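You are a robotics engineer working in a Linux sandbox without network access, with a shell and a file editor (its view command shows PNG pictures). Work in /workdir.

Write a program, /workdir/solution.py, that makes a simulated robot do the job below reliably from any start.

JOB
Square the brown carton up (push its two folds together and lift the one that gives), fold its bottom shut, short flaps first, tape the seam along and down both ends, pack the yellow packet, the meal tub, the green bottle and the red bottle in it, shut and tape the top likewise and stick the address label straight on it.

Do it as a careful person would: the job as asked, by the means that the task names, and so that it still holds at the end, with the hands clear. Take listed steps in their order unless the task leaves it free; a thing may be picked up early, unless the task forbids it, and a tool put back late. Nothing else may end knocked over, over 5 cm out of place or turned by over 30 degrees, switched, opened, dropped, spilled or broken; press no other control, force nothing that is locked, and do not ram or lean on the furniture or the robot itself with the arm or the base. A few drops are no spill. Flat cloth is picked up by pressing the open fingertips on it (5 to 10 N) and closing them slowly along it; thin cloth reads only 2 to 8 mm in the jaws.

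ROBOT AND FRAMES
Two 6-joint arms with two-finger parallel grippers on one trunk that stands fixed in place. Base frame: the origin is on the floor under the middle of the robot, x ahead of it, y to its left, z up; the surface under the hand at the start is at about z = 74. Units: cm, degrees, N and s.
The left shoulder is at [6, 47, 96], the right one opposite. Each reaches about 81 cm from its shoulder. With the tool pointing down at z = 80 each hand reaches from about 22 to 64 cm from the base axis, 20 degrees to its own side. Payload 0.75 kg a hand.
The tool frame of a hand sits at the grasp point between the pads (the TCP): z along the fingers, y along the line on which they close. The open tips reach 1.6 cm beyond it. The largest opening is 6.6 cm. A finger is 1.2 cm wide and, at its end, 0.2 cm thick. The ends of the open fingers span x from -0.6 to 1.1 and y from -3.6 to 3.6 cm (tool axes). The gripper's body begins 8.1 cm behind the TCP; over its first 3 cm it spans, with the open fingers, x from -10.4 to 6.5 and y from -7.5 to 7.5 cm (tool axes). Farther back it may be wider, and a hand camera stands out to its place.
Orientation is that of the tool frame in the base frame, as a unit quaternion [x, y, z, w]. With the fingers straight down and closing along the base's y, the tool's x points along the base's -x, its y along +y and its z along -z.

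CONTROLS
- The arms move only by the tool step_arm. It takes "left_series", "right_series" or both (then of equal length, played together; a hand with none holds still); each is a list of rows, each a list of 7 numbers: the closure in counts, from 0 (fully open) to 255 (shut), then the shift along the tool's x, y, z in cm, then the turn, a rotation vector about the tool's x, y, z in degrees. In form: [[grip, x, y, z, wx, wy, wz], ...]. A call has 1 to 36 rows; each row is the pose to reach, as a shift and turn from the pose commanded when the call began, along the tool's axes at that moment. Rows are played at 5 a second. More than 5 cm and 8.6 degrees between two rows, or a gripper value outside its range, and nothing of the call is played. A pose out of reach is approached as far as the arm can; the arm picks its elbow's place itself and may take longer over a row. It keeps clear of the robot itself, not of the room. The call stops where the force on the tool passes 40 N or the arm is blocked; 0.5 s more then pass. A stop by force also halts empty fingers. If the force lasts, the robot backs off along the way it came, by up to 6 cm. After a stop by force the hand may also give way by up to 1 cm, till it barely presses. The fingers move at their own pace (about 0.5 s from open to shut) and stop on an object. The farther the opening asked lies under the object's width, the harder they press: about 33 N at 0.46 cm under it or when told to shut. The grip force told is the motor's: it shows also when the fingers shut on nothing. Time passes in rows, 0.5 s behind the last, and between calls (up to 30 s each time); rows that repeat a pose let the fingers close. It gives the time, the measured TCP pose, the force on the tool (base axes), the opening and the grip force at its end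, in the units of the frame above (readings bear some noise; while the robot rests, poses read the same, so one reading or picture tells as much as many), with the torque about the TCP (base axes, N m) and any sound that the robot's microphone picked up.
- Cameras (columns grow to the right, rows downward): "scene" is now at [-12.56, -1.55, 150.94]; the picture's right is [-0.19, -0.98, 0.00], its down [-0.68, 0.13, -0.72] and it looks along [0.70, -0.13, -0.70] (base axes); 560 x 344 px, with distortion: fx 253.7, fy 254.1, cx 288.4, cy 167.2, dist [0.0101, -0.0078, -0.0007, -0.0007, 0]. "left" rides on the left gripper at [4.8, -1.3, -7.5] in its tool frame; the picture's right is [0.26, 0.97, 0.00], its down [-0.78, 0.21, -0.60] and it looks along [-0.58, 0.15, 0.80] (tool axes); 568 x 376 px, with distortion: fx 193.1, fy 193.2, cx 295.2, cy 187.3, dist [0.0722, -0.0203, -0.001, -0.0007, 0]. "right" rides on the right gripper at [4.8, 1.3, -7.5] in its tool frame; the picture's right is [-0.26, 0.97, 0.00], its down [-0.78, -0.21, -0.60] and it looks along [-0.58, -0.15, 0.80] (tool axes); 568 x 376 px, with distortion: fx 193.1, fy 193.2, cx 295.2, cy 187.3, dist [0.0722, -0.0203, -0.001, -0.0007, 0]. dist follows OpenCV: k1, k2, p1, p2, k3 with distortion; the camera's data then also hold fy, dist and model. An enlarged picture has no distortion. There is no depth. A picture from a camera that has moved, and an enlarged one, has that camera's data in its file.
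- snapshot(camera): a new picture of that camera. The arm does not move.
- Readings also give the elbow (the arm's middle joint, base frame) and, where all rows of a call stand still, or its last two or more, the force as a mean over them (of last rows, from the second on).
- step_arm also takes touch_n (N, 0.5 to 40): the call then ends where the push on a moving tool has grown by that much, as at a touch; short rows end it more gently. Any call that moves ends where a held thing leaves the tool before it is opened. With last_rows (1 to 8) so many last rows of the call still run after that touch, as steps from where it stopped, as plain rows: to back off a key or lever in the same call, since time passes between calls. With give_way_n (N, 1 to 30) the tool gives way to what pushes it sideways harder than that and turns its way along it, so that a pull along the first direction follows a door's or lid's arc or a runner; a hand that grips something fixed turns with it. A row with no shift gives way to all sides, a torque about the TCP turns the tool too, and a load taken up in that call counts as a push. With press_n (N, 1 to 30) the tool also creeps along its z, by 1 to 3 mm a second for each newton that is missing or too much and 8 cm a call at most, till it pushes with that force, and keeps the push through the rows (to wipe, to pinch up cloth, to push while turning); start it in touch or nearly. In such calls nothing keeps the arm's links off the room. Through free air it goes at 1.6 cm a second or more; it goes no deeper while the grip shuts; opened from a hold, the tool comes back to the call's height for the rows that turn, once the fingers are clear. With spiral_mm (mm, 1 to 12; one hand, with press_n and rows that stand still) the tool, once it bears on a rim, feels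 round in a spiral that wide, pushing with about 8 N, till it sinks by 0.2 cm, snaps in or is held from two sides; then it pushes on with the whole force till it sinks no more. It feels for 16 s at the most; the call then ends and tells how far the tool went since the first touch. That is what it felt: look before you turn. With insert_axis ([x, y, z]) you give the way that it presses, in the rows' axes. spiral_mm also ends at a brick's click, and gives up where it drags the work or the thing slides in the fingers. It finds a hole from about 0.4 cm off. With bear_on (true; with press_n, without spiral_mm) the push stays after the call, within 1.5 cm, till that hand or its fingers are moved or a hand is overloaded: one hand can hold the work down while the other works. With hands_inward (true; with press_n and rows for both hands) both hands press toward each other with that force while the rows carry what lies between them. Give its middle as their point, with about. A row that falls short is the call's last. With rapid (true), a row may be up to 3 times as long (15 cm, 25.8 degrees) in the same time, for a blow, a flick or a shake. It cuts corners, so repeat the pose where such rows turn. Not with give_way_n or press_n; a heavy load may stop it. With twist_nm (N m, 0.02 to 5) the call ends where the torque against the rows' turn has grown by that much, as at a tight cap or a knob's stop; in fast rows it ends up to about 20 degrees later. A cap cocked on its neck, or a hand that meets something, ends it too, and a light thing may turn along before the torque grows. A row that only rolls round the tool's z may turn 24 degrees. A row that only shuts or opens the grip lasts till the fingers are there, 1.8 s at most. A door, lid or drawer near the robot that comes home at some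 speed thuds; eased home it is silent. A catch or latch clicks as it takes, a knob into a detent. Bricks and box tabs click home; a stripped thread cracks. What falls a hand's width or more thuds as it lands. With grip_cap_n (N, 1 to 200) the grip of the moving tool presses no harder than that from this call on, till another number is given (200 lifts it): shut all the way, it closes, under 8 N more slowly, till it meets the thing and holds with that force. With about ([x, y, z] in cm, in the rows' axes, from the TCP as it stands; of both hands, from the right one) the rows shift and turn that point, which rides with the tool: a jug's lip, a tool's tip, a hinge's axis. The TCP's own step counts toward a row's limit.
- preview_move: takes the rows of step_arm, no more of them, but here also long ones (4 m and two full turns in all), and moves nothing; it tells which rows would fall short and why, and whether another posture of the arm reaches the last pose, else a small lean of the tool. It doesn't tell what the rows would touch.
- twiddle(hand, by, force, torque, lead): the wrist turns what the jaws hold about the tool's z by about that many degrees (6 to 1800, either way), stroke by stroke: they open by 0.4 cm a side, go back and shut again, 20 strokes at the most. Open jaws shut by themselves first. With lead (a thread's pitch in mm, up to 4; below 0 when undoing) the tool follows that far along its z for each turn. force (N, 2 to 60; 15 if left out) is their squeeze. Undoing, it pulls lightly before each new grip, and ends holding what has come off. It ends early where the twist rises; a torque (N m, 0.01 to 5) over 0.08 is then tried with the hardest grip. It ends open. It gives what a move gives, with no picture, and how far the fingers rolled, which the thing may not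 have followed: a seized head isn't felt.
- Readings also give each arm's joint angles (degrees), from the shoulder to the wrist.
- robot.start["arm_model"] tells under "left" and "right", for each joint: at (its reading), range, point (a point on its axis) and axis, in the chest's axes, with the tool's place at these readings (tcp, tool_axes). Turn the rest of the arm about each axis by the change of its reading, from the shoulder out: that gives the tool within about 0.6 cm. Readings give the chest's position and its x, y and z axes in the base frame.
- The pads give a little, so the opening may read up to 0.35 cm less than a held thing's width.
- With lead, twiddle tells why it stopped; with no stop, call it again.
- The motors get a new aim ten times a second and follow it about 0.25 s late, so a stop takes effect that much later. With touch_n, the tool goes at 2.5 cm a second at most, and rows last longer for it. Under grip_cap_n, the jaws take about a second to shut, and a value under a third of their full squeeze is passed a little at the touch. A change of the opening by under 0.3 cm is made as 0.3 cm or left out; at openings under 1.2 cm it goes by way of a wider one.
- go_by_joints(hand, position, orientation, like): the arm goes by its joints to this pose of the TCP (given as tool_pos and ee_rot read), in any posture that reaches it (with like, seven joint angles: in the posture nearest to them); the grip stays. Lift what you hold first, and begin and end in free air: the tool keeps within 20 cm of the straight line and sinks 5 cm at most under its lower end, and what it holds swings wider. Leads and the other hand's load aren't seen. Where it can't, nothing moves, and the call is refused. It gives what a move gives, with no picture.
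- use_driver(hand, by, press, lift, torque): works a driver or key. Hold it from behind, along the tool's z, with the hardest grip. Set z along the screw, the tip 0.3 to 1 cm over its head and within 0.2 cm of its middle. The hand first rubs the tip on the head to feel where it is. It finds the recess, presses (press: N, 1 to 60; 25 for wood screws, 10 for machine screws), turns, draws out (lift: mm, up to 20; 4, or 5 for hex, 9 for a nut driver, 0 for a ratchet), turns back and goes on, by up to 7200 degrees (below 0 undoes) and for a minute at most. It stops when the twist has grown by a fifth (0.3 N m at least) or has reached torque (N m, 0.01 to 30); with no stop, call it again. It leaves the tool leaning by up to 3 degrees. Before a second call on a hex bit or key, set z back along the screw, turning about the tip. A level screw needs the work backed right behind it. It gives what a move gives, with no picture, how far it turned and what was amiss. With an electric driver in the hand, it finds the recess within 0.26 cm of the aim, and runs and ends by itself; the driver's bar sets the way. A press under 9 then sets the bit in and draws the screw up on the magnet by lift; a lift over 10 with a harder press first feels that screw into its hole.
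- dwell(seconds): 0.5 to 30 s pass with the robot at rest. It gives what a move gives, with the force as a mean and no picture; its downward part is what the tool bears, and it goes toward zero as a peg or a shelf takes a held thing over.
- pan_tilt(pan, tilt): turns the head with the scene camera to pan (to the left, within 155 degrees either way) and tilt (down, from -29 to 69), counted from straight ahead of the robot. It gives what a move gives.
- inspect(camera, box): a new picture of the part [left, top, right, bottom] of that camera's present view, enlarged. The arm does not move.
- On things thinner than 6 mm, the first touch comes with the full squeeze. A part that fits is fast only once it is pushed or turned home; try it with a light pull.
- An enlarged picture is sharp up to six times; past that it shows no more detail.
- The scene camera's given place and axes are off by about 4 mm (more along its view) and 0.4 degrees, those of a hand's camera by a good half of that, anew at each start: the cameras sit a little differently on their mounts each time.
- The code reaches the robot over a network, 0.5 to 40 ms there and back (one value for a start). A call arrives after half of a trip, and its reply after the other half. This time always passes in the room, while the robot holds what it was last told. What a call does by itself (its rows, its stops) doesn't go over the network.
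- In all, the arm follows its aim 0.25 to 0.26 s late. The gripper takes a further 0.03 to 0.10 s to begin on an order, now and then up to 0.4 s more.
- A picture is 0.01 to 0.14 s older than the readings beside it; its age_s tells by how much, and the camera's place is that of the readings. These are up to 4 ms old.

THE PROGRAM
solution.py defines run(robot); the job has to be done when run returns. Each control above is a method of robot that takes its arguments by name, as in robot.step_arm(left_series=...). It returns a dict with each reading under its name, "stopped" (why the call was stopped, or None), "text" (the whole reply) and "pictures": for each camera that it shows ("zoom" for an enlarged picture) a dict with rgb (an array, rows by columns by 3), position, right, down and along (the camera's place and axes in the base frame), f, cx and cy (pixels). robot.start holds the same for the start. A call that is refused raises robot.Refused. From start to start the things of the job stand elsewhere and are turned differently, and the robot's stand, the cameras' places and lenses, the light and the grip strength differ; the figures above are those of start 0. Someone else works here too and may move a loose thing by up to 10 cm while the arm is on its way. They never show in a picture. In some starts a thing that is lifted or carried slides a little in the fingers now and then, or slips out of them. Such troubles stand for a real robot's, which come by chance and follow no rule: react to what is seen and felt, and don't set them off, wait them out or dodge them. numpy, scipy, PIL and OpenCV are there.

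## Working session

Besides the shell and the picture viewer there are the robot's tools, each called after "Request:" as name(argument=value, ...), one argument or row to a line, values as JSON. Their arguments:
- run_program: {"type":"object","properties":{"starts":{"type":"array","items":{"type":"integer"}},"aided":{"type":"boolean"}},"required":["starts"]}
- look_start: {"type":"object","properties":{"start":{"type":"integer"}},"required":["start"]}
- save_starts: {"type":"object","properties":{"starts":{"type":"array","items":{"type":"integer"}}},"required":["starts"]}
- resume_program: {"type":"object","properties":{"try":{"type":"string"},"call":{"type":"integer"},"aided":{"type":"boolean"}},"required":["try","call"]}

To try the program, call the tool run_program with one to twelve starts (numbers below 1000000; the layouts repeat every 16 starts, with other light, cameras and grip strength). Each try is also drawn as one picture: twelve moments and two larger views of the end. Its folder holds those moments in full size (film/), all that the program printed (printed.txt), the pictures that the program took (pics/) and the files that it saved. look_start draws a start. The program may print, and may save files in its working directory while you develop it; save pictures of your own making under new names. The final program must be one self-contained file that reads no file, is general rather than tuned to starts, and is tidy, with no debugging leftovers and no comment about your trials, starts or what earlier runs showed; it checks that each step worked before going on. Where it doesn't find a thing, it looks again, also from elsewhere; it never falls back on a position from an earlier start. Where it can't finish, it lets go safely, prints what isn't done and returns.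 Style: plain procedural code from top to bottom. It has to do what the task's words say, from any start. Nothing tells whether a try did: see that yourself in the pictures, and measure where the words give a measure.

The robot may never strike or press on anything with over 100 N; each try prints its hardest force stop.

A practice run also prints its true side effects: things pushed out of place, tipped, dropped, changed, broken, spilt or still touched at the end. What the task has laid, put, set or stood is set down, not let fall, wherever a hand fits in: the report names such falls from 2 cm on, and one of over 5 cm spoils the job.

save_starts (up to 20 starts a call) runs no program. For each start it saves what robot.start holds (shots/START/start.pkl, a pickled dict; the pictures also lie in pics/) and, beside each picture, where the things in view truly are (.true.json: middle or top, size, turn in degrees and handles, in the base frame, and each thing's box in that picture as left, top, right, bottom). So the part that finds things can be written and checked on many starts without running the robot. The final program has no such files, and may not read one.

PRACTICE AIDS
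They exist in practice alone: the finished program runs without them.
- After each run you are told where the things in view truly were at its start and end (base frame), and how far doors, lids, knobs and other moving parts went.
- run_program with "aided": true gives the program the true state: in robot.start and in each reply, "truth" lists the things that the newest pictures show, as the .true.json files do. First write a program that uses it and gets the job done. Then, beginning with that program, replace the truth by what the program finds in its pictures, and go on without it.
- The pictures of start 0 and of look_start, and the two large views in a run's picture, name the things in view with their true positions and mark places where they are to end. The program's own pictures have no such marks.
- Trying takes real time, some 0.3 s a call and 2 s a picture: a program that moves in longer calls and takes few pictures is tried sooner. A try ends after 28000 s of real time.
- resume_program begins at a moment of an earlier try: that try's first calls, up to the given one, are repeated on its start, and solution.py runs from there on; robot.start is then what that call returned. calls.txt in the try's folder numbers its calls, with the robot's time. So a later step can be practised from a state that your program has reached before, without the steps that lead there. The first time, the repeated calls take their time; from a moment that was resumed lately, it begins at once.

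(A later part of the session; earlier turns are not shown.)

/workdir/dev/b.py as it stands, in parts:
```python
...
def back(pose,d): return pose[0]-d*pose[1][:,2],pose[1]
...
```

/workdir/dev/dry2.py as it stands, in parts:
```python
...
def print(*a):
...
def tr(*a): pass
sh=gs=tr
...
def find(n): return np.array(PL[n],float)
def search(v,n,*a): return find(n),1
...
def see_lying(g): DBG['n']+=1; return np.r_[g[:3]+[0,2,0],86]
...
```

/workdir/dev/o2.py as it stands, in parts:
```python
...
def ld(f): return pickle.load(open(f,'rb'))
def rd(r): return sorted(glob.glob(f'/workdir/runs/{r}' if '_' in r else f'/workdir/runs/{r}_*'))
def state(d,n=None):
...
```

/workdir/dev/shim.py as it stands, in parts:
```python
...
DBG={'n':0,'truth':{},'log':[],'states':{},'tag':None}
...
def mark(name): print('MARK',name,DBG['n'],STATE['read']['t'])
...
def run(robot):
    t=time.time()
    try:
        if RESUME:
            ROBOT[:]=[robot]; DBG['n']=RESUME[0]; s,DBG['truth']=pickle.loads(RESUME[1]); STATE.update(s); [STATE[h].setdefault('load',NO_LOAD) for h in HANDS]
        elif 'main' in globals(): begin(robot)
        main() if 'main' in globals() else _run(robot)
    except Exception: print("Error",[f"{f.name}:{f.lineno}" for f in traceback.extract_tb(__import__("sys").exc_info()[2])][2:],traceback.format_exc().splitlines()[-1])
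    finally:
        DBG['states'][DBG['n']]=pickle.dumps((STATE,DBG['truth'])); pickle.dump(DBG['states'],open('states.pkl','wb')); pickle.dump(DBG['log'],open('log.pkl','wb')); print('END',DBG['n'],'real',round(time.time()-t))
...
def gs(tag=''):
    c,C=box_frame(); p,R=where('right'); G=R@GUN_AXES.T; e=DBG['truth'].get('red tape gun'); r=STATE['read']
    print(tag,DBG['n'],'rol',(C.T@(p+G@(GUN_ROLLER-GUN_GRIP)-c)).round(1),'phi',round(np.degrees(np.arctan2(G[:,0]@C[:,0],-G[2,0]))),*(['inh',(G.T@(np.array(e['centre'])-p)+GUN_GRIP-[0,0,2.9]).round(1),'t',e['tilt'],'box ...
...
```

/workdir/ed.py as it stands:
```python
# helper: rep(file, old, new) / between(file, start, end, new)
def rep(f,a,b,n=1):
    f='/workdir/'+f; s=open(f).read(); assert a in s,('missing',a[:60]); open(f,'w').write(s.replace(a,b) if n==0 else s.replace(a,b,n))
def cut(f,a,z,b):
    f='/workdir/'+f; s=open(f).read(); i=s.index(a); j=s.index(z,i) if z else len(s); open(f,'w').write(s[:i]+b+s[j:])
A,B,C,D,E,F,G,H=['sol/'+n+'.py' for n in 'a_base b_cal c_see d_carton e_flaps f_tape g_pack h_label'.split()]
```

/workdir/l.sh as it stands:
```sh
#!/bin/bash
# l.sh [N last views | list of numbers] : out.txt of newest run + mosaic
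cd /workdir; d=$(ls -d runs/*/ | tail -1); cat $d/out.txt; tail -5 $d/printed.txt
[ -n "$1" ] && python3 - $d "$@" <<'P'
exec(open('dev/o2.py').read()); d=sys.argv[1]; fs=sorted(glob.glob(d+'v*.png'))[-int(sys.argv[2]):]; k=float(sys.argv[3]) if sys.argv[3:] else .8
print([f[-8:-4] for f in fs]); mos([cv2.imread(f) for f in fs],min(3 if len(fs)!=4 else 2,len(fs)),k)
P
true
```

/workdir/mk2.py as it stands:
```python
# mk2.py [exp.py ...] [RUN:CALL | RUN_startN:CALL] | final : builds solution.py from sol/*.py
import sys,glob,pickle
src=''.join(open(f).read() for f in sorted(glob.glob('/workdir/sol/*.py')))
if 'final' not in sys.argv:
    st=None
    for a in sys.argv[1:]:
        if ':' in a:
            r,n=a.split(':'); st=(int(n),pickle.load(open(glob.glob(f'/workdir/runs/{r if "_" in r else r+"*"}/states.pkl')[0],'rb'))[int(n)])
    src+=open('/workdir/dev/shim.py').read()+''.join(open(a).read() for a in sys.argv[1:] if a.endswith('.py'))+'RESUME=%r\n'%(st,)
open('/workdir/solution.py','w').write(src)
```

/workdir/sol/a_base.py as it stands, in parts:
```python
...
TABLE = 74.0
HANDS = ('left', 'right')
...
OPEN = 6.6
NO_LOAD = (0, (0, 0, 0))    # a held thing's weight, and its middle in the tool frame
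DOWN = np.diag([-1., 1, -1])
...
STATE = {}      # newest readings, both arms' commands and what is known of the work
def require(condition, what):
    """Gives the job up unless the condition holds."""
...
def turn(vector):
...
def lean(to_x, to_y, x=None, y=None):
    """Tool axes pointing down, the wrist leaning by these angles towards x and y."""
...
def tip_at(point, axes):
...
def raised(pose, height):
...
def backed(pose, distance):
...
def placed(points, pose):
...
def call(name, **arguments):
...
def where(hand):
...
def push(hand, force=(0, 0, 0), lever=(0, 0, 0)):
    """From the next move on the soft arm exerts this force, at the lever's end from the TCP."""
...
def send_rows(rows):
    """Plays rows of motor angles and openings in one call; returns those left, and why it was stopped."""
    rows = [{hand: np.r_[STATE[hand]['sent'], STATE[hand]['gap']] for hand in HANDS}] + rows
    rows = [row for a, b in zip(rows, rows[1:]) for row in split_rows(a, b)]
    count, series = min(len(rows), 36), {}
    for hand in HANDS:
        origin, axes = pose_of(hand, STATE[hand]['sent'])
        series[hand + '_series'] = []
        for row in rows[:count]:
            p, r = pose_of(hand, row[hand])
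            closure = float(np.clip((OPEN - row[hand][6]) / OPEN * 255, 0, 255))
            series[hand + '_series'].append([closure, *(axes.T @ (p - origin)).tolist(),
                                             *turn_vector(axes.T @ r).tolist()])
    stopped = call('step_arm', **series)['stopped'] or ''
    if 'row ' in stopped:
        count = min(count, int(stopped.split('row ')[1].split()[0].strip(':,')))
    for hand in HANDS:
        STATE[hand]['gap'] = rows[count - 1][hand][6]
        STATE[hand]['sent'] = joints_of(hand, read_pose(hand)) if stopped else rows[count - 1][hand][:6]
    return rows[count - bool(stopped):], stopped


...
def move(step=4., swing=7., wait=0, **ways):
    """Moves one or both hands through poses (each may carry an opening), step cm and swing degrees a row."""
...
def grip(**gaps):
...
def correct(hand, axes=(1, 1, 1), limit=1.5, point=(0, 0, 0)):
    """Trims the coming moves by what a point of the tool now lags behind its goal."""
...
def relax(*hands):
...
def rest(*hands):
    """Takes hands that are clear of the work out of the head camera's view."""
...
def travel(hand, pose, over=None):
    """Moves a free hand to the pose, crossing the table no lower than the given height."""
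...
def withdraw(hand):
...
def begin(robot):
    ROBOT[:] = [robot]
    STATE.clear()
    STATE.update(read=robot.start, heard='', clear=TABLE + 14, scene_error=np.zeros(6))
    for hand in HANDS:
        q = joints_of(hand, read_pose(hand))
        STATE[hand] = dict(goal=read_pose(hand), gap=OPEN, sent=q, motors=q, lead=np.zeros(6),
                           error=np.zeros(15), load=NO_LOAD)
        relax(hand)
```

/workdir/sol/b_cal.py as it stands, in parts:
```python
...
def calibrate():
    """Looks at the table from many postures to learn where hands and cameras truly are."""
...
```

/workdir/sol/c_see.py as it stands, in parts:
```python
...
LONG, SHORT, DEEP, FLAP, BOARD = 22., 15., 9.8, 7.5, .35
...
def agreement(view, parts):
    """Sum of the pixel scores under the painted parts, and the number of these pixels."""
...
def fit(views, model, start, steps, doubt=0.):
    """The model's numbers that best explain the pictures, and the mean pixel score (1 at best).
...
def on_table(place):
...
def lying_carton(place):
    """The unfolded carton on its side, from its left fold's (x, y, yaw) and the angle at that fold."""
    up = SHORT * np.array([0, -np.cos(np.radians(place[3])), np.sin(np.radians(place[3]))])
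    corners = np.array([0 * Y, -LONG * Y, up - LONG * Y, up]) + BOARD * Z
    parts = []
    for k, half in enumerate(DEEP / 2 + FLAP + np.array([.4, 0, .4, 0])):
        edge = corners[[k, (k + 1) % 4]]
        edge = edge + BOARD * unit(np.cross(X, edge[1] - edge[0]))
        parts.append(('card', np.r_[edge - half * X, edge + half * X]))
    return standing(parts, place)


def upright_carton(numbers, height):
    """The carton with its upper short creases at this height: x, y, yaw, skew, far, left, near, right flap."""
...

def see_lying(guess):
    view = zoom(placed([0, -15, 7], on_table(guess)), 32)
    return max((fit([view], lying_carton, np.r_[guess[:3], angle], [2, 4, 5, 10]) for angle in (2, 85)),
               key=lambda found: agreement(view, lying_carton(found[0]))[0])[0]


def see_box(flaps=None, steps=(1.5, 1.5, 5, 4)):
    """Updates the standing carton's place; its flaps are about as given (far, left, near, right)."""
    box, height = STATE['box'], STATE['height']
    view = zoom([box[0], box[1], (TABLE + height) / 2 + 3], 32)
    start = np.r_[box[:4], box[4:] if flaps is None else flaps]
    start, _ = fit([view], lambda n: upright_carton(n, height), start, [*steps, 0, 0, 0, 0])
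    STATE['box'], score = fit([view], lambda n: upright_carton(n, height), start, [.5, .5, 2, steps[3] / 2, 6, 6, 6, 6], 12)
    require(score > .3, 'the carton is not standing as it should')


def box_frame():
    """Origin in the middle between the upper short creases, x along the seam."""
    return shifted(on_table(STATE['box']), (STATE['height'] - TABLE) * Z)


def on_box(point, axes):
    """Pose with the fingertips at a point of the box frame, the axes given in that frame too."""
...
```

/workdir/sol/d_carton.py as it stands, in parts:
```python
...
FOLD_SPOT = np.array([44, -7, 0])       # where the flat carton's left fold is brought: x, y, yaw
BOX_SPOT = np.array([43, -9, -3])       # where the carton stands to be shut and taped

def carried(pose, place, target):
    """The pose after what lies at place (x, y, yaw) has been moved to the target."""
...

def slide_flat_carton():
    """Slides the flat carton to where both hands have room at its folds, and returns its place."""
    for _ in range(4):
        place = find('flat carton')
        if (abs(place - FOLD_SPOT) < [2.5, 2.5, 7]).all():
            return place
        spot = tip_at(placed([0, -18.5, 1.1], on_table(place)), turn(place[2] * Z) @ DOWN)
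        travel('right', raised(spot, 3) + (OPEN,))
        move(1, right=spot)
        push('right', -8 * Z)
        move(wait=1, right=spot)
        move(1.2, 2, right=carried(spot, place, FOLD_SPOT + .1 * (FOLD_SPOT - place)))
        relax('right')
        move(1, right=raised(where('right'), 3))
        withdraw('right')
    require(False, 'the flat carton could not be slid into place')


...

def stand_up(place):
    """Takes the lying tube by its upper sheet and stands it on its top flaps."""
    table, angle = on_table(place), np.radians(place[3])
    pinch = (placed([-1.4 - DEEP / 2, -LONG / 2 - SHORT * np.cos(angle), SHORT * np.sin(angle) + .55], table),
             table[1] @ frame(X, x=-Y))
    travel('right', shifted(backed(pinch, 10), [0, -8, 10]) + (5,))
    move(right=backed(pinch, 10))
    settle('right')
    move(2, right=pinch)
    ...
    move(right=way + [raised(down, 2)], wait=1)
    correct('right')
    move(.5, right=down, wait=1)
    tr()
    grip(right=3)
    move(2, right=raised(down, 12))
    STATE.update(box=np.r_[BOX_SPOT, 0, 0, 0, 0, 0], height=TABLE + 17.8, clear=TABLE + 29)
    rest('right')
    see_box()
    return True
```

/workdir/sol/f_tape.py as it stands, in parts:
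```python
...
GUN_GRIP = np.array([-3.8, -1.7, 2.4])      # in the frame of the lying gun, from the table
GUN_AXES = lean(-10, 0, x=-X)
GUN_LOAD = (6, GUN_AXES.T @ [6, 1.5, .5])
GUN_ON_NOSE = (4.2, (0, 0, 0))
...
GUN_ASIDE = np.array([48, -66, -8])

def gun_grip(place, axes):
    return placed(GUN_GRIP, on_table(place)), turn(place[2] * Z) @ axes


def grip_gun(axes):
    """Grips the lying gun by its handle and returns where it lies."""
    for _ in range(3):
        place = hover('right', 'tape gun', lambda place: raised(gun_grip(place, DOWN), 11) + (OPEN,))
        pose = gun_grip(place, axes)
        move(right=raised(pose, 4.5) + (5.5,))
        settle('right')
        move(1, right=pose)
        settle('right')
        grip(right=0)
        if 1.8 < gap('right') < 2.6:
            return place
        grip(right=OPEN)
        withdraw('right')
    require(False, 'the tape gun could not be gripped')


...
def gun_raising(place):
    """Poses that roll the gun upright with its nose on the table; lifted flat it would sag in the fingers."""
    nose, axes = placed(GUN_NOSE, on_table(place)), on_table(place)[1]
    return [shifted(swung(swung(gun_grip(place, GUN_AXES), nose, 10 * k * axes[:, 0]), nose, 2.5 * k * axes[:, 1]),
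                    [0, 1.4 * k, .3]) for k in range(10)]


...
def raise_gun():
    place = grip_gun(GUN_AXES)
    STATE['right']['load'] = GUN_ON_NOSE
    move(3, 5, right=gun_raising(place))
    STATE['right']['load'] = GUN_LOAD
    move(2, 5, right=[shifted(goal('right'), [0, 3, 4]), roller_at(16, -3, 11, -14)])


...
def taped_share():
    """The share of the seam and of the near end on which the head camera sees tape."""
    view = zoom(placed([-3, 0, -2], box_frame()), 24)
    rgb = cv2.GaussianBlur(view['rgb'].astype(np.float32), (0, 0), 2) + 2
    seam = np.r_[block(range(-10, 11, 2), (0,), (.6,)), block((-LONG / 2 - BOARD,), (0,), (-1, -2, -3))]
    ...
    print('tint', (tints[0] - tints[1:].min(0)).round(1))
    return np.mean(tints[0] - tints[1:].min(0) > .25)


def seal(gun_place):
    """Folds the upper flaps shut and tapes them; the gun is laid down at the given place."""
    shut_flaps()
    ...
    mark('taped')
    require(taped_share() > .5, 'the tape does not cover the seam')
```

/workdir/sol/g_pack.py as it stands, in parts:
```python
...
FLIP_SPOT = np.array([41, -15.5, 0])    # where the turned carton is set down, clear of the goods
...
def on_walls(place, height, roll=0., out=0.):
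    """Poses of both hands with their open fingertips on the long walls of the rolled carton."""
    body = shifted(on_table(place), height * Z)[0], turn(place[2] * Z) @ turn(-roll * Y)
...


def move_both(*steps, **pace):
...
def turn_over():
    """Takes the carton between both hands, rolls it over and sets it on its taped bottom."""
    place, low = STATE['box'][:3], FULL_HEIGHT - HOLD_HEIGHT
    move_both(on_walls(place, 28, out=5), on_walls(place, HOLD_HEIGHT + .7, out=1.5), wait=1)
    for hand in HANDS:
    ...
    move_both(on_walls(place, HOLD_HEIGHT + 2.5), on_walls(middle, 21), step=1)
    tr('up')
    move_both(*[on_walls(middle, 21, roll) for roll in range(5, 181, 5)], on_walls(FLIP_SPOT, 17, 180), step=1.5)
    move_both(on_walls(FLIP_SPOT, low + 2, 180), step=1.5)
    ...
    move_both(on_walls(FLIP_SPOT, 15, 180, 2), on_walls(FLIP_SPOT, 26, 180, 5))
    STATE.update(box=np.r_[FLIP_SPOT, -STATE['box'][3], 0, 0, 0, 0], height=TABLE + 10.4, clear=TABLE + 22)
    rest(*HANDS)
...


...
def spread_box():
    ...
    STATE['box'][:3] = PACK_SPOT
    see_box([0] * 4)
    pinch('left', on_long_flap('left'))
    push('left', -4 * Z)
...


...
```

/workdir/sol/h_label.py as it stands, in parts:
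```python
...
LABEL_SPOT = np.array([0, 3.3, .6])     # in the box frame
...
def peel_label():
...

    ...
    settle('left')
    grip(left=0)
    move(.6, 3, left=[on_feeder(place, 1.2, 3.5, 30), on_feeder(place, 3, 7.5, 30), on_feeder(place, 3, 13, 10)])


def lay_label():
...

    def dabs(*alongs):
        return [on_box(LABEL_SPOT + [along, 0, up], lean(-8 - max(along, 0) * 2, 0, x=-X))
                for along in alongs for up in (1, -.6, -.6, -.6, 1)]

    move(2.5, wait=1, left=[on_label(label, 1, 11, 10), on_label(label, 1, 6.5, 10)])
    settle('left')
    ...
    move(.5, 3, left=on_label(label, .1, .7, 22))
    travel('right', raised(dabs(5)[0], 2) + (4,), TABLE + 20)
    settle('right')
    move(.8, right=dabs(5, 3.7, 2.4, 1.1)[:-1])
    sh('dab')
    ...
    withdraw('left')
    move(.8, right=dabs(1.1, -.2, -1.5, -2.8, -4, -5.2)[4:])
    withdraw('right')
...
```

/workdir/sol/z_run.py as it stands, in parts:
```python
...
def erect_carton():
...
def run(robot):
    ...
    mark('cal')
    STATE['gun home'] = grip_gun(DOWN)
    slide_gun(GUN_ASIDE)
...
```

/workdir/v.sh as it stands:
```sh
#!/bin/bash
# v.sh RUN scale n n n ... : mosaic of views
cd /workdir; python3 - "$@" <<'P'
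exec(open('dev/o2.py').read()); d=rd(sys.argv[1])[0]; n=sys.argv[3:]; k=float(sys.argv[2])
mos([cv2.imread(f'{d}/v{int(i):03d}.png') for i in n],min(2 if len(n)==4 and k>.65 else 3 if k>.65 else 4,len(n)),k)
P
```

```bash
cd /workdir && for s in 1 3 5; do echo == $s; sed -n '/MARK stood/,/MARK shut/p' runs/071_start$s/out.txt | head -14 | grep -v "^REACH\|MARK" | sed 's/ton \[[^]]*\]//; s/  */ /g' | cut -c1-150; done;  ./v.sh 071_start5 0.75 324 364 369 384 389 401
```

```text
== 1
see [ 42.4 -10.7 -0.7 -2.7][-5 0 6 0] err[-0.3 0.2 0.3] 111 y179 t90
see [ 42.6 -10.8 0.7 -4.4][ 0 1 20 2] err[-0.2 -0.1 -0.3] 120 rb=20 y-179 t90
95 123 l [35.3 -5. 93.3] e[0.5 0.1 0.7] F[ 0 -1 6] g6.6 r [49.2 -8.9 94.3] e[ 0.1 -0. 1.2] F[0 1 7] g0.0
 123 lb=80 lw=89 rb=92 y-179 t90
see [ 42.5 -10.8 0.2 -1.2][90 2 86 1] err[-0.2 0.2 0.2] 125 lb=88 lw=90 rb=93 y-180 t90
48 127 l [34.8 -3.9 93.4] e[ 0. -0.3 0.7] F[ 1 -4 9] g0.48 r [48.7 -9.4 93.7] e[-0.4 0.4 0.6] F[6 5 3] g0.0
 127 fb=37 lb=100 lw=88 rb=91 y179 t90
see [ 43. -11.1 -2.1 3.2][90 50 85 0] err[ 0.9 -0.1 -0.1] 129 fb=44 lb=88 lw=88 rb=90 y178 t90
see [ 42.1 -10.6 -0.1 -0.2][90 46 90 90] err[-0.1 0. -1.1] 142 bb=90 fb=43 lb=90 lw=88 rb=90 y-179 t90
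see [ 42. -10.7 -0.5 0.7][90 18 90 90] err[-0.3 0.1 -1.5] 147 bb=90 bt=2 fb=20 lb=90 lw=88 rb=90 y-179 t90
held 155 l [ 35.6 -10.5 93.9] e[-0.6 -0.2 0.3] F[ 2 -7 19] g6.6 r [ 44.7 -13.1 94.5] e[-0.1 0.5 0.5] F[ 6 2 17] g4.96
 155 bb=90 bt=2 fb=89 lb=90 lw=88 rb=90 y-179 t90
== 3
see [42.6 -9.9 -2.8 -6.3][20 -1 7 2] err[-0.1 -0.3 -0.8] 111 y178 t90
see [42.5 -8.6 0.8 -3. ][21 3 25 0] err[-0.2 0. -0.2] 120 y-179 t90
95 123 l [35.1 -2.9 93.2] e[ 0.3 -0. 0.7] F[1 0 7] g6.59 r [49. -6.7 93.8] e[ 0. -0.1 0.8] F[3 2 8] g0.0
 123 lb=86 lw=90 rb=94 y-179 t90
see [42.3 -9.1 0.6 -2.2][90 0 86 1] err[-0.2 0. -0.4] 125 lb=94 lw=91 rb=95
48 127 l [34.2 -2.6 93.5] e[-0.3 -0.7 0.8] F[-1 10 12] g0.52 r [48.3 -7.1 93.1] e[-0.7 0.6 0.1] F[6 5 3] g0.0
 127 fb=38 ft=2 lb=110 lw=87 rb=93
see [42.9 -9.4 -1.2 3.6][90 50 85 1] err[ 1.3 -0.2 -0.2] 129 fb=46 ft=2 lb=87 lw=89 rb=90 y179 t90
see [42.5 -8.6 2.7 0.1][90 46 90 90] err[ 0.2 -0.2 -0.3] 142 bb=90 bt=2 fb=45 lb=90 lw=88 rb=90 y-177 t90
see [41.9 -8.6 1.4 1. ][90 18 89 90] err[-0.2 -0. -1.6] 147 bb=90 bt=2 fb=21 lb=90 lw=88 rb=90 y-177 t90
held 155 l [35.5 -8.7 94.1] e[-0.6 -0.2 0.4] F[ 2 -8 18] g6.59 r [ 44.5 -11.4 94.5] e[-0.2 0.5 0.6] F[ 8 3 19] g5.03
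 155 bb=90 bt=2 fb=89 lb=90 lw=88 rb=90 y-177 t90
== 5
see [43.3 -9.7 -5.3 -2.3][19 1 3 2] err[-0.3 0.1 -0.3] 111 y175 t90
see [43.8 -8.9 -2.6 -0.7][20 0 24 2] err[-0.4 0. -0.6] 121 y178 t90
95 124 l [36.8 -2.8 93.1] e[ 0.5 -0.1 0.5] F[ 0 -2 6] g6.6 r [50.5 -7.3 94.1] e[0.1 0. 1. ] F[4 2 5] g0.0
 124 lb=84 lw=87 rb=95 y178 t90
see [43.7 -9. -2.1 1.5][90 2 86 0] err[-0.4 0.3 0.2] 126 lb=90 lw=87 rb=96
48 128 l [35.9 -2.4 93.3] e[-0.4 -1. 0.7] F[-3 10 12] g0.42 r [50.2 -8. 93.9] e[-0.1 0.3 0.9] F[0 0 2] g0.0
 128 fb=39 lb=94 lw=87 rb=92
see [44.2 -9.3 -1.2 7.3][90 46 85 0] err[ 0.9 0. -0.2] 130 fb=45 lb=88 lw=87 rb=90 y179 t90
see [47.1 -8.4 3.7 3.7][90 66 90 70] err[ 3. 0.1 -0.3] 143 bb=90 fb=46 lb=90 lw=87 rb=90 y-176 t90
see [43.5 -8.4 1.6 1.8][90 23 90 78] err[-0.5 0.2 -1.4] 148 bb=90 bt=2 fb=21 lb=90 lw=87 rb=90 y-177 t90
held 156 l [37.1 -8.3 94. ] e[-0.5 -0.1 0.3] F[ 2 -6 17] g6.58 r [ 46. -11.4 94.6] e[-0.1 0.4 0.7] F[ 5 0 18] g5.02
 156 bb=90 fb=89 lb=90 lw=87 rb=90 y-177 t90
```

View /workdir/pics/m.png

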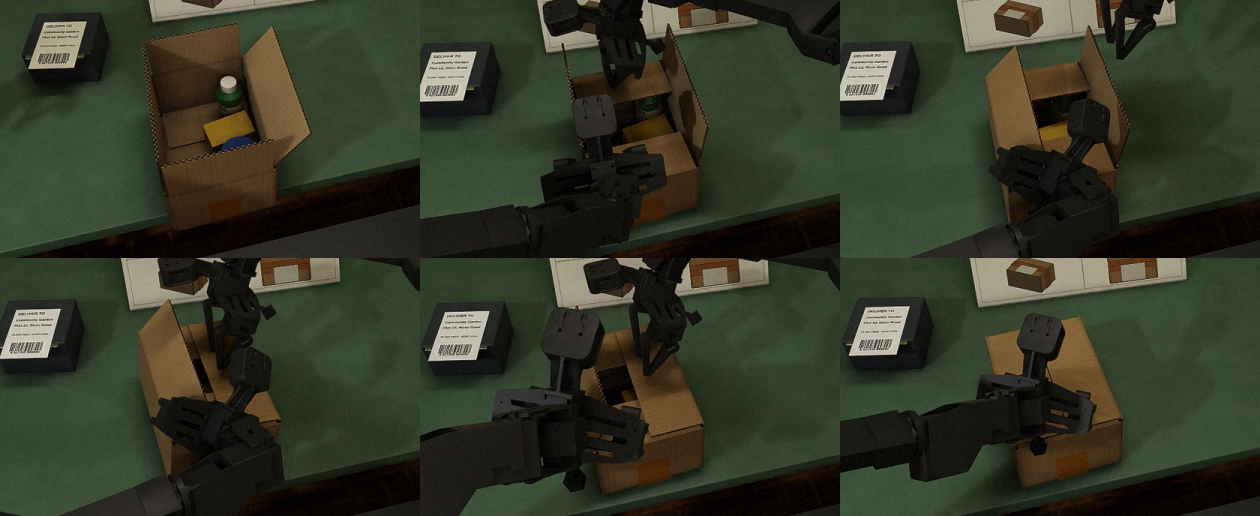

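```bash
cd /workdir && python3 - <<'P'
from ed import *
cut(C,"def see_lying(guess):","def box_frame",'''def see_lying(guess):
    view = zoom(placed([0, -15, 7], on_table(guess)), 32)
    place, score = max((fit([view], lying_carton, np.r_[guess[:3], angle], [2, 4, 5, 10]) for angle in (2, 35, 85)),
                       key=lambda found: agreement(view, lying_carton(found[0]))[0])
    require(score > .3, 'the carton was lost from sight')
    return place


def see_box(flaps):
    """Updates the standing carton's place; its flaps are about as given (far, left, near, right)."""
    def model(numbers):
        return upright_carton(numbers, STATE['height'])

    view = zoom([*STATE['box'][:2], (TABLE + STATE['height']) / 2 + 3], 32)
    skew = 0 if STATE['taped'] else 4
    start, _ = fit([view], model, np.r_[STATE['box'][:4], flaps], [1.5, 1.5, 5, skew, 0, 0, 0, 0], 12)
    STATE['box'], score = fit([view], model, start, [.5, .5, 2, skew / 2, 6, 6, 6, 6], 12)
    require(score > .3, 'the carton is not standing as it should')


''')
rep(A,"heard='', clear","heard='', taped=0, clear")
rep(F,"    require(taped_share() > .5, 'the tape does not cover the seam')\n","    require(taped_share() > .9, 'the tape does not cover the seam')\n    STATE['taped'] += 1\n")
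rep(F,"min(0) > .25)","min(0) > .45)")
rep(D,"[43, -9, -3]","[43, -9, -7]")
rep(D,"    see_box()\n","    see_box([0] * 4)\n")
cut(D,"def slide_flat_carton","def stand_up",'''def slide_carton(place):
    """Presses the lying carton flat and slides it to where both hands have room at its folds."""
    spot = tip_at(placed([0, -18.5, 1.1], on_table(place)), turn(place[2] * Z) @ DOWN)
    travel('right', raised(spot, 3 + SHORT * np.sin(np.radians(place[3]))) + (OPEN,))
    move(1, right=spot)
    push('right', -8 * Z)
    move(wait=1, right=spot)
    move(1.2, 2, right=carried(spot, place, FOLD_SPOT + .1 * (FOLD_SPOT - place[:3])))
    relax('right')
    move(1, right=raised(where('right'), 3 + place[3] / 4))
    withdraw('right')


def left_fold(place, slant, out=0., up=0.):
    """Left fingertips on the table against the left fold."""
    return tip_at(placed([0, out, up], on_table(place)), turn(place[2] * Z) @ lean(-12, slant, x=-X))


def open_carton(place):
    """Pushes the two folds together and lifts the right one; let go, it sinks part of the way back."""
    def fold(angle, radius=SHORT, up=.3):
        point = -LONG * Y + turn(-angle * X) @ [0, -radius, 0] + up * Z
        return tip_at(placed(point, on_table(place)), turn(place[2] * Z) @ lean(0, -30, y=-X))

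    move(left=[left_fold(place, 40, 0, 18) + (0,), left_fold(place, 40, 1.5, 3)],
         right=[fold(0, 17, 18) + (OPEN,), fold(0, 17, 3)])
    for hand in HANDS:
        correct(hand)
    move(1, left=left_fold(place, 40, 1.5), right=fold(0, 17, .1))
    for angles in (0, 0, 0), (4, 8, 12, 16, 20), (25, 30, 35, 40), (46, 52, 58, 64), (70, 76, 82), (74, 66, 58, 50):
        force = turn(place[2] * Z) @ turn(-np.mean(angles) * X) @ Y * np.interp(angles[0], [0, 70], [13, 7])
        push('right', force)
        push('left', -1.1 * force * [1, 1, 0] - [0, 1, 3])
        move(1.6, left=left_fold(place, 40), right=[fold(angle) for angle in angles])
    relax(*HANDS)
    move(1, left=left_fold(place, 40), right=[fold(40, 14.7), fold(30, 14.7), fold(25, 16), fold(25, 19)])
    move(left=[left_fold(place, 40, 2, 1), left_fold(place, 40, 8, 20)], right=fold(25, 21, 12))
    rest(*HANDS)


def overbend_walls(place, seconds):
    """Takes the raised fold in the jaws and holds the walls far past square, since the creases spring back."""
    def fold(angle):
        slant = np.radians(min(90 - angle / 2, 55))
        sine, cosine = np.sin(np.radians(angle)), np.cos(np.radians(angle))
        below = min((4.7 * np.sin(slant) - BOARD * cosine - .4) / sine, 3.2)
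        lower_tip = -LONG * Y + BOARD * Z + turn(-angle * X) @ [0, below - SHORT, -BOARD]
        point = lower_tip + 2.35 * np.array([0, np.cos(slant), np.sin(slant)])
        return tip_at(placed(point, on_table(place)), turn(place[2] * Z) @ lean(0, -np.degrees(slant), x=-X))

    def roll(first, last, leftward, downward):
        push('right', leftward * Y - downward * Z)
        move(1.2, right=[fold(angle) for angle in np.linspace(first, last, int(abs(last - first) / 4) + 2)])
        sh('roll', ['right']); tr()

    start = place[3] - np.interp(place[3], [30, 80], [6, 1])
    move(wait=1, left=[left_fold(place, 45, 4, 18) + (0,), left_fold(place, 45, 2, 3)],
         right=[raised(backed(fold(start), 8), 5) + (OPEN,), backed(fold(start), 6)])
    for hand in HANDS:
        correct(hand)
    move(1, left=[left_fold(place, 45, 1.5), left_fold(place, 45)], right=[backed(fold(start), 1), fold(start) + (4.4,)])
    push('left', -2 * Y - 3 * Z)
    roll(start, max(start, 84), 2, 0)
    roll(max(start, 86), 93, 3, 14)
    relax('left')
    move(2, left=[left_fold(place, 45, 2, 1), left_fold(place, 45, 8, 20)])
    roll(93, 112, 3, 14)
    rest('left')
    roll(112, 139, 3, 6)
    call('dwell', seconds=seconds)
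    roll(139, 104, 0, 3)
    roll(104, 84, 0, -6)
    relax('right')
    move(1.5, right=backed(fold(80), 7))
    rest('right')


def square_up():
    """Turns the flat carton into a square tube that lies on its side, and returns its place."""
    place = np.r_[find('flat carton'), 2]
    for _ in range(10):
        if place[3] < 45 and (abs(place[:3] - FOLD_SPOT) > np.array([2.5, 2.5, 7]) * (1 + place[3] / 30)).any():
            slide_carton(place)
        elif place[3] < 16:
            open_carton(place)
        else:
            overbend_walls(place, float(np.clip(3 * (91 - place[3]), 5, 24)))
        place = see_lying(place)
        tr(f'NOTE {place.round(1)}')
        if place[3] > 88:
            return place
    require(False, 'the carton could not be squared up')


''')
rep(G,"    move_both(on_walls(place, 28, out=5),","    grip(left=0)\n    move_both(on_walls(place, 28, out=5),")
rep(G,"    tr('up')\n","    for hand in HANDS:\n        correct(hand, (0, 0, 1))\n    tr('up')\n")
rep(G,"box=np.r_[FLIP_SPOT, -STATE['box'][3], 0, 0, 0, 0]","box=np.r_[FLIP_SPOT, np.zeros(5)]")
rep(G,"    see_box()\n","    see_box([0] * 4)\n")
rep(G,"Poses of both hands with their open fingertips","Poses of both hands with their fingertips")
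P
python3 - <<'P'
exec(open('dev/o2.py').read())
for s in (2,4,7):
    d=rd(f'071_start{s}')[0]; state(d); L=ld(d+'/log.pkl')
    ns=[x[0] for x in L if x[1]=='inspect' and any('see_lying' in f or 'slide_flat' in f for f in x[4])][:4]
    for n in ns:
        v=view(d,n); T=v['truth']; e=T['brown carton']; R=turn((e['yaw']+90)*Z); o=np.array(e['centre'])+R@[0,11.2,-.2]
        zoom=lambda *a: v
        try: print(s,n,see_lying(np.array([44,-7,0.])).round(1),o[:2].round(1),e['yaw']+90,T['brown carton left wall']['now'],n-e['n'])
        except Exception as ex: print(s,n,ex)
P
python3 mk2.py; sed -n 1,60p dev/dry2.py
```

```text
2 61 [ 42.8  -8.8 -16.6 177.9] [47.6  5.8] -19.0 2.0 0
2 70 [43.1 -7.   2.3  1.3] [42.6 -6.8] 3.0 2.0 0
2 90 [45.3  5.2 -9.  32.2] [44.8  5.6] -8.0 32.2 0
2 115 [45.4  5.4 -9.1 32.3] [44.8  5.8] -8.0 32.1 0
4 61 [49.3  4.6  5.7  1.6] [48.7  4.7] 6.0 2.0 0
4 70 [43.8 -7.4 -1.6  1.6] [43.5 -7.2] -2.0 2.0 0
4 90 [37.5  5.2  8.1 31.6] [37.   5.3] 9.0 30.2 0
4 115 [37.3  6.6  7.8 34. ] [36.6  6.9] 9.0 32.9 0
7 62 [50.   7.1 -0.4  1.8] [50.   7.2] 0.0 2.0 0
7 71 [43.8 -7.4 -1.6  1.5] [43.8 -7.4] -1.0 2.0 0
7 91 [35.6  5.8  6.  35.3] [36.5  6. ] 6.0 30.6 0
7 116 [36.5  6.2  4.7 35.2] [36.4  6.3] 6.0 33.6 0
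# kinematic dry run of solution.py (new stack)
import os,builtins,sys; src=open('/workdir/solution.py').read(); os.makedirs('/tmp/dry',exist_ok=True); os.chdir('/tmp/dry')
exec(src)
def print(*a):
    if a and (str(a[0]) in('REACH','MARK') or 'Error' in str(a[0]) or 'clear' in map(str,a[1:2])): builtins.print(*a)
def tr(*a): pass
sh=gs=tr
PL={'tape gun':[48.8,-66,-10],'flat carton':[44,-7,0],'label':[58,18,0],'yellow packet':[48,30,70],'meal tub':[40,18,0],'green bottle':[48,22,0],'red bottle':[52,12,0]}
def find(n): return np.array(PL[n],float)
def search(v,n,*a): return find(n),1
def snapshot(*a): DBG['n']+=1
zoom=snapshot
def see_lying(g): DBG['n']+=1; return np.r_[g[:3]+[0,2,0],86]
def see_box(*a,**k): DBG['n']+=1
def gap(h):
    st=sys._getframe(1); names=[f.name for f in traceback.extract_stack()]
    return st.f_locals['width'] if 'width' in st.f_locals else .3 if STATE[h]['gap']<.1 and not any('gun' in n or 'tape' in n for n in names) else 2.2
if sys.argv[1:]:
    import json; L=json.load(open('/workdir/dev/layouts.json'))[sys.argv[1]]; PL.update(L); PL['label']=np.add(L['address label'],[0,0,90])
def bx(x,y,z): return np.stack(np.meshgrid(*[np.linspace(*r,int(abs(r[1]-r[0])/1.)+2) for r in(x,y,z)]),-1).reshape(-1,3)
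def cloud(g):
    P=[bx((-3,3),(-6,6),(-10,-8.1)),bx((-10.4,-6),(-2.2,2.2),(-13,-10)),bx((-6,3),(-2.5,2.5),(-16,-12)),bx((-2.5,2.5),(-3,3),(-22,-10)),bx((4.5,6.5),(-2,2),(-9.5,-7.5))]
    for t in np.linspace(0,1,10):
        for s in(1,-1): P.append(bx((-.4-2.6*t,.9+2.1*t),(s*g/2,s*(g/2+.3+3.5*t)),(1.6-9*t,1.6-9*t)))
    return np.vstack(P)
class Fake:
    start={}
    def __getattr__(s,name):
        def f(**kw):
            r=dict(STATE['read'],stopped=None,text='',truth=None,heard='rip'); P={}
            if name!='step_arm': return r
            for h in HANDS:
                p,R=pose_of(h,STATE[h]['sent'])
                P[h]=[(p+R@w[1:4],R@turn(w[4:]),w[0]) for w in kw[h+'_series']]
                r[h+'_tool_pos']=P[h][-1][0]; r[h+'_ee_rot']=Rotation.from_matrix(P[h][-1][1]).as_quat()
            d=zm=99
            for i in range(len(P[h])-1,-1,-3):
                Q=[placed(cloud(6.6*(1-P[h][i][2]/255)),corrected(h,joints_of(h,P[h][i]),STATE[h]['error'])) for h in HANDS]
                d=min(d,cKDTree(Q[0]).query(Q[1],distance_upper_bound=5)[0].min()); zm=min(zm,np.vstack(Q)[:,2].min()-74)
            if d<2.5 or zm<-.3: builtins.print('CLEAR',DBG['n']+1,[f'{f.name}:{f.lineno}' for f in traceback.extract_stack() if f.name not in('play','move','run','main','<module>','call','f')],'hands',round(d,1),'table',round(zm,1))
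            return r
        return f
run(Fake())
```

```bash
cd /workdir && python3 - <<'P'
from ed import *
rep(C,'''    place, score = max((fit([view], lying_carton, np.r_[guess[:3], angle], [2, 4, 5, 10]) for angle in (2, 35, 85)),
''','''    starts = [np.r_[search(view, 'flat carton', guess[:2], (14, 14))[0], 2], np.r_[guess[:3], 35], np.r_[guess[:3], 85]]
    place, score = max((fit([view], lying_carton, start, [2, 4, 5, 10]) for start in starts),
''')
rep(C,"    up = SHORT * np.array([0, -np.cos(np.radians(place[3])), np.sin(np.radians(place[3]))])\n","    up = turn(-np.clip(place[3], 0, 120) * X) @ [0, -SHORT, 0]\n")
rep('dev/shim.py',"[STATE[h].setdefault('load',NO_LOAD) for h in HANDS]","STATE.setdefault('taped',int(STATE.get('height',99)<86))")
rep('dev/dry2.py',"def see_lying(g): DBG['n']+=1; return np.r_[g[:3]+[0,2,0],86]","def see_lying(g): DBG['n']+=1; return np.r_[g[:3],30 if g[3]<10 else 85 if g[3]<40 else 91]\ndef taped_share(): return 1\ndef calibrate(): rest(*HANDS)\nlb=tr")
P
python3 mk2.py; python3 dev/dry2.py | cut -c1-150 | grep -v "^MARK"; cat > dev/x6.py <<'P'
def main():
    erect_carton(); mark('stood'); seal(GUN_ASIDE); turn_over(); mark('turned')
P
python3 mk2.py dev/x6.py 071_start2:59
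```

```text
Error ['begin:329', 'read_pose:157'] KeyError: 'left_tool_pos'
```

```bash
cd /workdir && sed -i "s/^    start={}/    start=pickle.load(open('\/workdir\/shots\/0\/start.pkl','rb'))/" dev/dry2.py; python3 mk2.py; python3 dev/dry2.py | cut -c1-150 | grep -v "^MARK" | sed "s/, 'send_rows:221'//"; python3 mk2.py dev/x6.py 071_start2:59
```

```text
CLEAR 20 ['erect_carton:1385', 'square_up:791', 'open_carton:740'] hands 99 table -0.4
CLEAR 21 ['erect_carton:1385', 'square_up:791', 'open_carton:740'] hands 99 table -0.9
CLEAR 22 ['erect_carton:1385', 'square_up:791', 'open_carton:740'] hands 99 table -0.5
CLEAR 23 ['erect_carton:1385', 'square_up:791', 'open_carton:742'] hands 99 table -1.1
CLEAR 28 ['erect_carton:1385', 'square_up:793', 'overbend_walls:767'] hands 99 table -0.4
CLEAR 29 ['erect_carton:1385', 'square_up:793', 'overbend_walls:769', 'roll:759'] hands 99 table -1.0
CLEAR 30 ['erect_carton:1385', 'square_up:793', 'overbend_walls:770', 'roll:759'] hands 99 table -1.0
CLEAR 42 ['erect_carton:1385', 'square_up:793', 'overbend_walls:767'] hands 99 table -0.4
CLEAR 43 ['erect_carton:1385', 'square_up:793', 'overbend_walls:769', 'roll:759'] hands 99 table -1.0
CLEAR 44 ['erect_carton:1385', 'square_up:793', 'overbend_walls:770', 'roll:759'] hands 99 table -1.0
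CLEAR 139 ['seal:1089', 'tape_seam:1052'] hands 2.4 table 20.4
REACH right 144 roll_tape:1031 [  75.   -9.  142. -179.   36.  -52.] 25.4
REACH right 147 roll_tape:1031 [  74.   -8.  142. -180.   38.  -56.] 25.1
REACH right 149 roll_tape:1031 [ 71.  -3. 144. 177.  44. -58.] 24.5
yellow packet clear 3.8 [-13.  39.  94. -26.  53. 114.]
meal tub clear 4.4 [-46.  29. 112.  30.  25. -61.]
green bottle clear 1.7 [-40.  26. 110.  59.  26. -89.]
red bottle clear 0.7 [-39.  57.  42.   4.  81. -99.]
CLEAR 365 ['seal:1089', 'tape_seam:1052'] hands 1.8 table 13.2
REACH right 370 roll_tape:1031 [  75.    6.  146. -179.   55.  -52.] 23.4
REACH right 373 roll_tape:1031 [  74.    8.  146. -180.   57.  -56.] 23.3
REACH right 375 roll_tape:1031 [ 71.  13. 146. 178.  63. -59.] 23.4
REACH right 376 roll_tape:1031 [ 69.  12. 145. 176.  61. -56.] 23.6
CLEAR 406 ['stick_label:1377', 'lay_label:1366'] hands 1.6 table 10.0
CLEAR 407 ['stick_label:1377', 'lay_label:1368'] hands 0.6 table 10.3
CLEAR 408 ['stick_label:1377', 'lay_label:1369'] hands 1.7 table 10.3
```

```bash
cd /workdir && cp -r sol /tmp/sol_lam10 && python3 - <<'P'
from ed import *
rep(F,"GUN_AXES = lean(-10, 0, x=-X)\n","")
rep(F,"gun_grip(place, GUN_AXES)","gun_grip(place)",0); rep(F,"gun_grip(place, DOWN)","gun_grip(place)",0); rep(F,"gun_grip(place, axes)","gun_grip(place)",0)
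rep(F,"turn(place[2] * Z) @ axes","turn(place[2] * Z) @ DOWN"); rep(F,"grip_gun(axes)","grip_gun()"); rep(F,"grip_gun(GUN_AXES)","grip_gun()"); rep(F,"GUN_AXES","DOWN",0)
rep('sol/z_run.py',"grip_gun(DOWN)","grip_gun()"); rep('dev/shim.py',"GUN_AXES","DOWN")
cut(H,"    def dabs","    move(2.5, wait=1",'''    def dabs(*alongs):
        return [on_box(LABEL_SPOT + [along, side, up], lean(0, -25, x=-Y))
                for along in alongs for side in (-2.2, 2.2) for up in (1.2, .3, -.4, -.4, -.4, 1.2)]

''')
rep(H,"raised(dabs(5)[0], 2) + (4,)","raised(dabs(3.9)[0], 2) + (2,)")
rep(H,"move(.8, right=dabs(5, 3.7, 2.4, 1.1)[:-1])","move(1.7, right=dabs(3.9, 2.8)[:-1])")
rep(H,"move(.8, right=dabs(1.1, -.2, -1.5, -2.8, -4, -5.2)[4:])","move(1.7, right=dabs(2.8)[-1:] + dabs(-.6, -1.7, -3, -4.1))")
P
python3 mk2.py; python3 dev/dry2.py | cut -c1-150 | grep -v "^MARK\|square_up\| clear" | sed "s/, 'send_rows:221'//"; python3 mk2.py dev/x6.py 071_start2:59
```

```text
CLEAR 362 ['seal:1088', 'tape_seam:1051'] hands 1.9 table 13.2
```

Request:
resume_program(
  try="071_start2",
  call=59,
  aided=true,
)

```text
start 2: the program ran to its end; ended at 414 s after 118 calls; force stops 1, the hardest at 40 N; side effects: none; picture: runs/072_start2/film.png
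truly, at the start (base frame, cm): brown carton middle [44.0, -4.8, 74.2], turned -109.0 degrees; yellow packet middle [46.3, 28.6, 75.7], turned 92.0 degrees; brown carton inside top [39.5, -3.3, 81.8], turned -109.0 degrees; meal tub middle [31.9, 29.1, 76.2], turned 69.0 degrees; green bottle middle [36.5, 14.7, 78.2], turned 112.0 degrees; red bottle middle [27.8, 19.0, 78.2], turned -103.0 degrees; address label middle [58.8, 17.8, 81.5], turned -101.0 degrees; brown carton back bottom flap middle [30.4, -16.0, 75.1], turned to 0.0 degrees (shut 90.0, open 0.0); brown carton front bottom flap middle [35.3, -1.8, 74.2], turned to 0.0 degrees (shut 90.0, open 0.0); brown carton left bottom flap middle [36.8, 1.4, 74.8], turned to 0.0 degrees (shut 90.0, open 0.0); brown carton back wall middle [39.1, -19.0, 75.1], turned to 178.0 degrees (shut 90.0, open 0.0); brown carton left wall middle [45.1, -1.5, 74.8], turned to 2.0 degrees (shut 90.0, open 0.0); brown carton back top flap middle [47.7, -22.0, 75.1], turned to 0.0 degrees (shut 90.0, open 0.0); brown carton front top flap middle [52.6, -7.8, 74.2], turned to 0.0 degrees (shut 90.0, open 0.0); brown carton left top flap middle [53.4, -4.3, 74.8], turned to 0.0 degrees (shut 90.0, open 0.0); label feeder middle [61.4, 17.3, 77.7], turned -101.0 degrees
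truly, at the end (base frame, cm): brown carton middle [43.1, -18.3, 74.2], turned -89.0 degrees; yellow packet middle [46.3, 28.6, 75.7], turned 92.0 degrees; brown carton inside top [38.4, -18.3, 81.8], turned -89.0 degrees; meal tub middle [31.9, 29.1, 76.2], turned 69.0 degrees; green bottle middle [36.5, 14.7, 78.2], turned 112.0 degrees; red bottle middle [27.8, 19.0, 78.2], turned -103.0 degrees; address label middle [58.8, 17.9, 81.5], turned -101.0 degrees; brown carton right bottom flap middle [34.7, -36.9, 74.6], turned to 0.0 degrees (shut 90.0, open 0.0); brown carton back bottom flap middle [34.2, -33.4, 75.4], turned to 0.2 degrees (shut 90.0, open 0.0); red tape gun middle [47.8, -65.6, 76.9], turned -8.0 degrees; brown carton back wall middle [43.4, -33.2, 75.4], turned to 176.8 degrees (shut 90.0, open 0.0); brown carton back top flap middle [52.5, -33.1, 75.4], turned to 0.1 degrees (shut 90.0, open 0.0)
truly, parts that move: brown carton back bottom flap turns from 90 (shut) to 0 (open) degrees: 0 at the start, 0 to 0.2 on the way, 0.2 at the end; brown carton front bottom flap turns from 90 (shut) to 0 (open) degrees: 0 at the start, 0 to 0.3 on the way, 0 at the end; brown carton left bottom flap turns from 90 (shut) to 0 (open) degrees: 0 at the start, 0 to 0.4 on the way, 0.2 at the end; brown carton back wall turns from 90 (shut) to 0 (open) degrees: 178 at the start, 97.4 to 178 on the way, 176.8 at the end; brown carton left wall turns from 90 (shut) to 0 (open) degrees: 2 at the start, 2 to 82.6 on the way, 3.2 at the end; brown carton back top flap turns from 90 (shut) to 0 (open) degrees: 0 at the start, 0 to 0.1 on the way, 0.1 at the end; brown carton front top flap turns from 90 (shut) to 0 (open) degrees: 0 at the start, -0.1 to 1.3 on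 the way, 0.2 at the end; brown carton left top flap turns from 90 (shut) to 0 (open) degrees: 0 at the start, 0 to 2.5 on the way, 0 at the end
```

```bash
cd /workdir && ./l.sh | sed 's/  */ /g; s/\[ /[/g' | cut -c1-135
```

```text
NOTE [42.9 -7.1 2.6 1.5] 69 ton [43.1, -17.9, 74.2] y-88 t0
NOTE [43.8 -6.9 1.4 27.7] 81 ton [43.7, -17.8, 74.2] y-88 t0
roll 84 r [45.9 -33. 90. ] e[1.3 -2.9 1. ] F[-2 -16 9] g4.79
 84 lw=53 ton [44.3, -17.5, 76.1] y-85 t10
roll 85 r [45.2 -30.1 88.6] e[0.6 -2.1 -0.7] F[-1 -11 5] g5.37
 85 lw=80 ton [44.1, -17.7, 74.3] y-86 t0
HEARD 88 thud
roll 88 r [43.6 -23.9 87.4] e[-0.8 -0.4 -1.2] F[-7 -2 1] g4.32
 88 lw=30 ton [42.0, -3.4, 74.2] y-85 t0
roll 90 r [43.8 -18. 84.7] e[-0.5 -0.2 -0.6] F[-6 -5 0] g4.32
 90 lw=30 ton [42.0, -3.4, 74.2] y-85 t0
roll 92 r [44.4 -25.8 88.7] e[-0.1 -0.4 -0.4] F[8 2 -2] g4.32
 92 lw=30 ton [42.0, -3.4, 74.2] y-85 t0
roll 93 r [44.8 -30. 89.9] e[0.2 0. 0.9] F[2 1 2] g4.32
 93 lw=30 ton [42.0, -3.4, 74.2] y-85 t0
NOTE [41.6 7.4 4.4 31.3] 96 ton [42.0, -3.4, 74.2] y-85 t0
NOTE [43.4 -6.9 1.4 2.9] 104 ton [43.3, -17.7, 74.2] y-89 t0
NOTE [43.7 -7.2 3.1 23.5] 116 ton [44.0, -18.1, 74.2] y-87 t0
roll 119 r [46.5 -33.6 90.1] e[1.3 -3.2 1.1] F[-2 -17 8] g4.79
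 119 lw=51 ton [44.5, -18.0, 76.2] y-84 t11
roll 120 r [46.2 -31.2 88.6] e[1.1 -2.9 -0.7] F[2 -13 5] g6.02
 120 lw=74 ton [44.5, -18.2, 74.5] y-84 t2
STOP 122 ['erect_carton:1384', 'square_up:793', 'overbend_walls:772', 'send_rows:221'] row 7 (left hand): the force on the tool passed 
roll 124 r [44.2 -24. 87.3] e[-0.7 -0.2 -1.4] F[-8 -2 0] g4.45
 124 lw=36 ton [43.5, -3.4, 75.1] y-88 t5
roll 126 r [44.5 -19.5 84.9] e[-0.1 -1.3 -0.3] F[-13 -15 9] g4.56
 126 lt=2 lw=40 ton [43.7, 1.1, 74.2] y-88 t0
roll 128 r [45. -26. 88.6] e[0. -0.3 -0.5] F[7 2 -3] g4.45
 128 lw=25 ton [43.7, 1.2, 74.2] y-89 t0
roll 129 r [45.4 -30.4 89.6] e[0.2 -0. 0.6] F[0 0 2] g4.45
 129 lw=25 ton [43.7, 1.2, 74.2] y-89 t0
NOTE [43.6 12.3 1.5 25.1] 132 ton [43.7, 1.2, 74.2] y-89 t0
NOTE [43.8 -8.5 -0.1 3. ] 140 ton [43.5, -19.3, 74.2] y-90 t0
NOTE [44. -8.9 1.9 23.2] 152 ton [44.1, -19.9, 74.2] y-88 t0
roll 155 r [46.5 -35.5 90.1] e[1.4 -3.4 1.1] F[2 -18 8] g4.59
 155 lw=38 ton [44.7, -19.5, 77.1] y-85 t15
STOP 156 ['erect_carton:1384', 'square_up:793', 'overbend_walls:770', 'roll:759', 'send_rows:221'] row 3 (right hand): the arm was bloc
roll 157 r [46.4 -34.1 89.1] e[1.4 -4. -0.1] F[2 -19 10] g4.49
 157 lw=29 ton [45.6, -18.0, 77.4] y-89 t17
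roll 160 r [44.4 -26.2 87.8] e[-0.5 -0.6 -0.9] F[-6 -3 2] g4.45
 160 lw=7 ton [43.2, -8.2, 78.6] y-88 t24
roll 162 r [45.5 -19.6 86.9] e[0.8 0.3 1.6] F[-6 -7 14] g5.44
 162 lw=2 ton [45.0, -0.6, 78.6] y-90 t24
roll 165 r [44.7 -27.8 88.6] e[-0.2 -0.4 -0.5] F[8 2 -3] g4.52
 165 lw=20 ton [43.7, -8.9, 77.3] y-88 t17
roll 166 r [45.1 -32.1 89.7] e[0.1 0.1 0.7] F[1 0 2] g4.52
 166 lw=20 ton [43.8, -9.3, 76.7] y-88 t13
NOTE [44. 1.9 0.6 7.6] 169 ton [43.7, -9.0, 74.2] y-89 t0
NOTE [43.3 -7.3 1. 2.4] 177 ton [43.1, -18.3, 74.2] y-89 t0
Error ['erect_carton:1384', 'square_up:798', 'require:35'] RuntimeError: the carton could not be squared up
END 177 real 403
```

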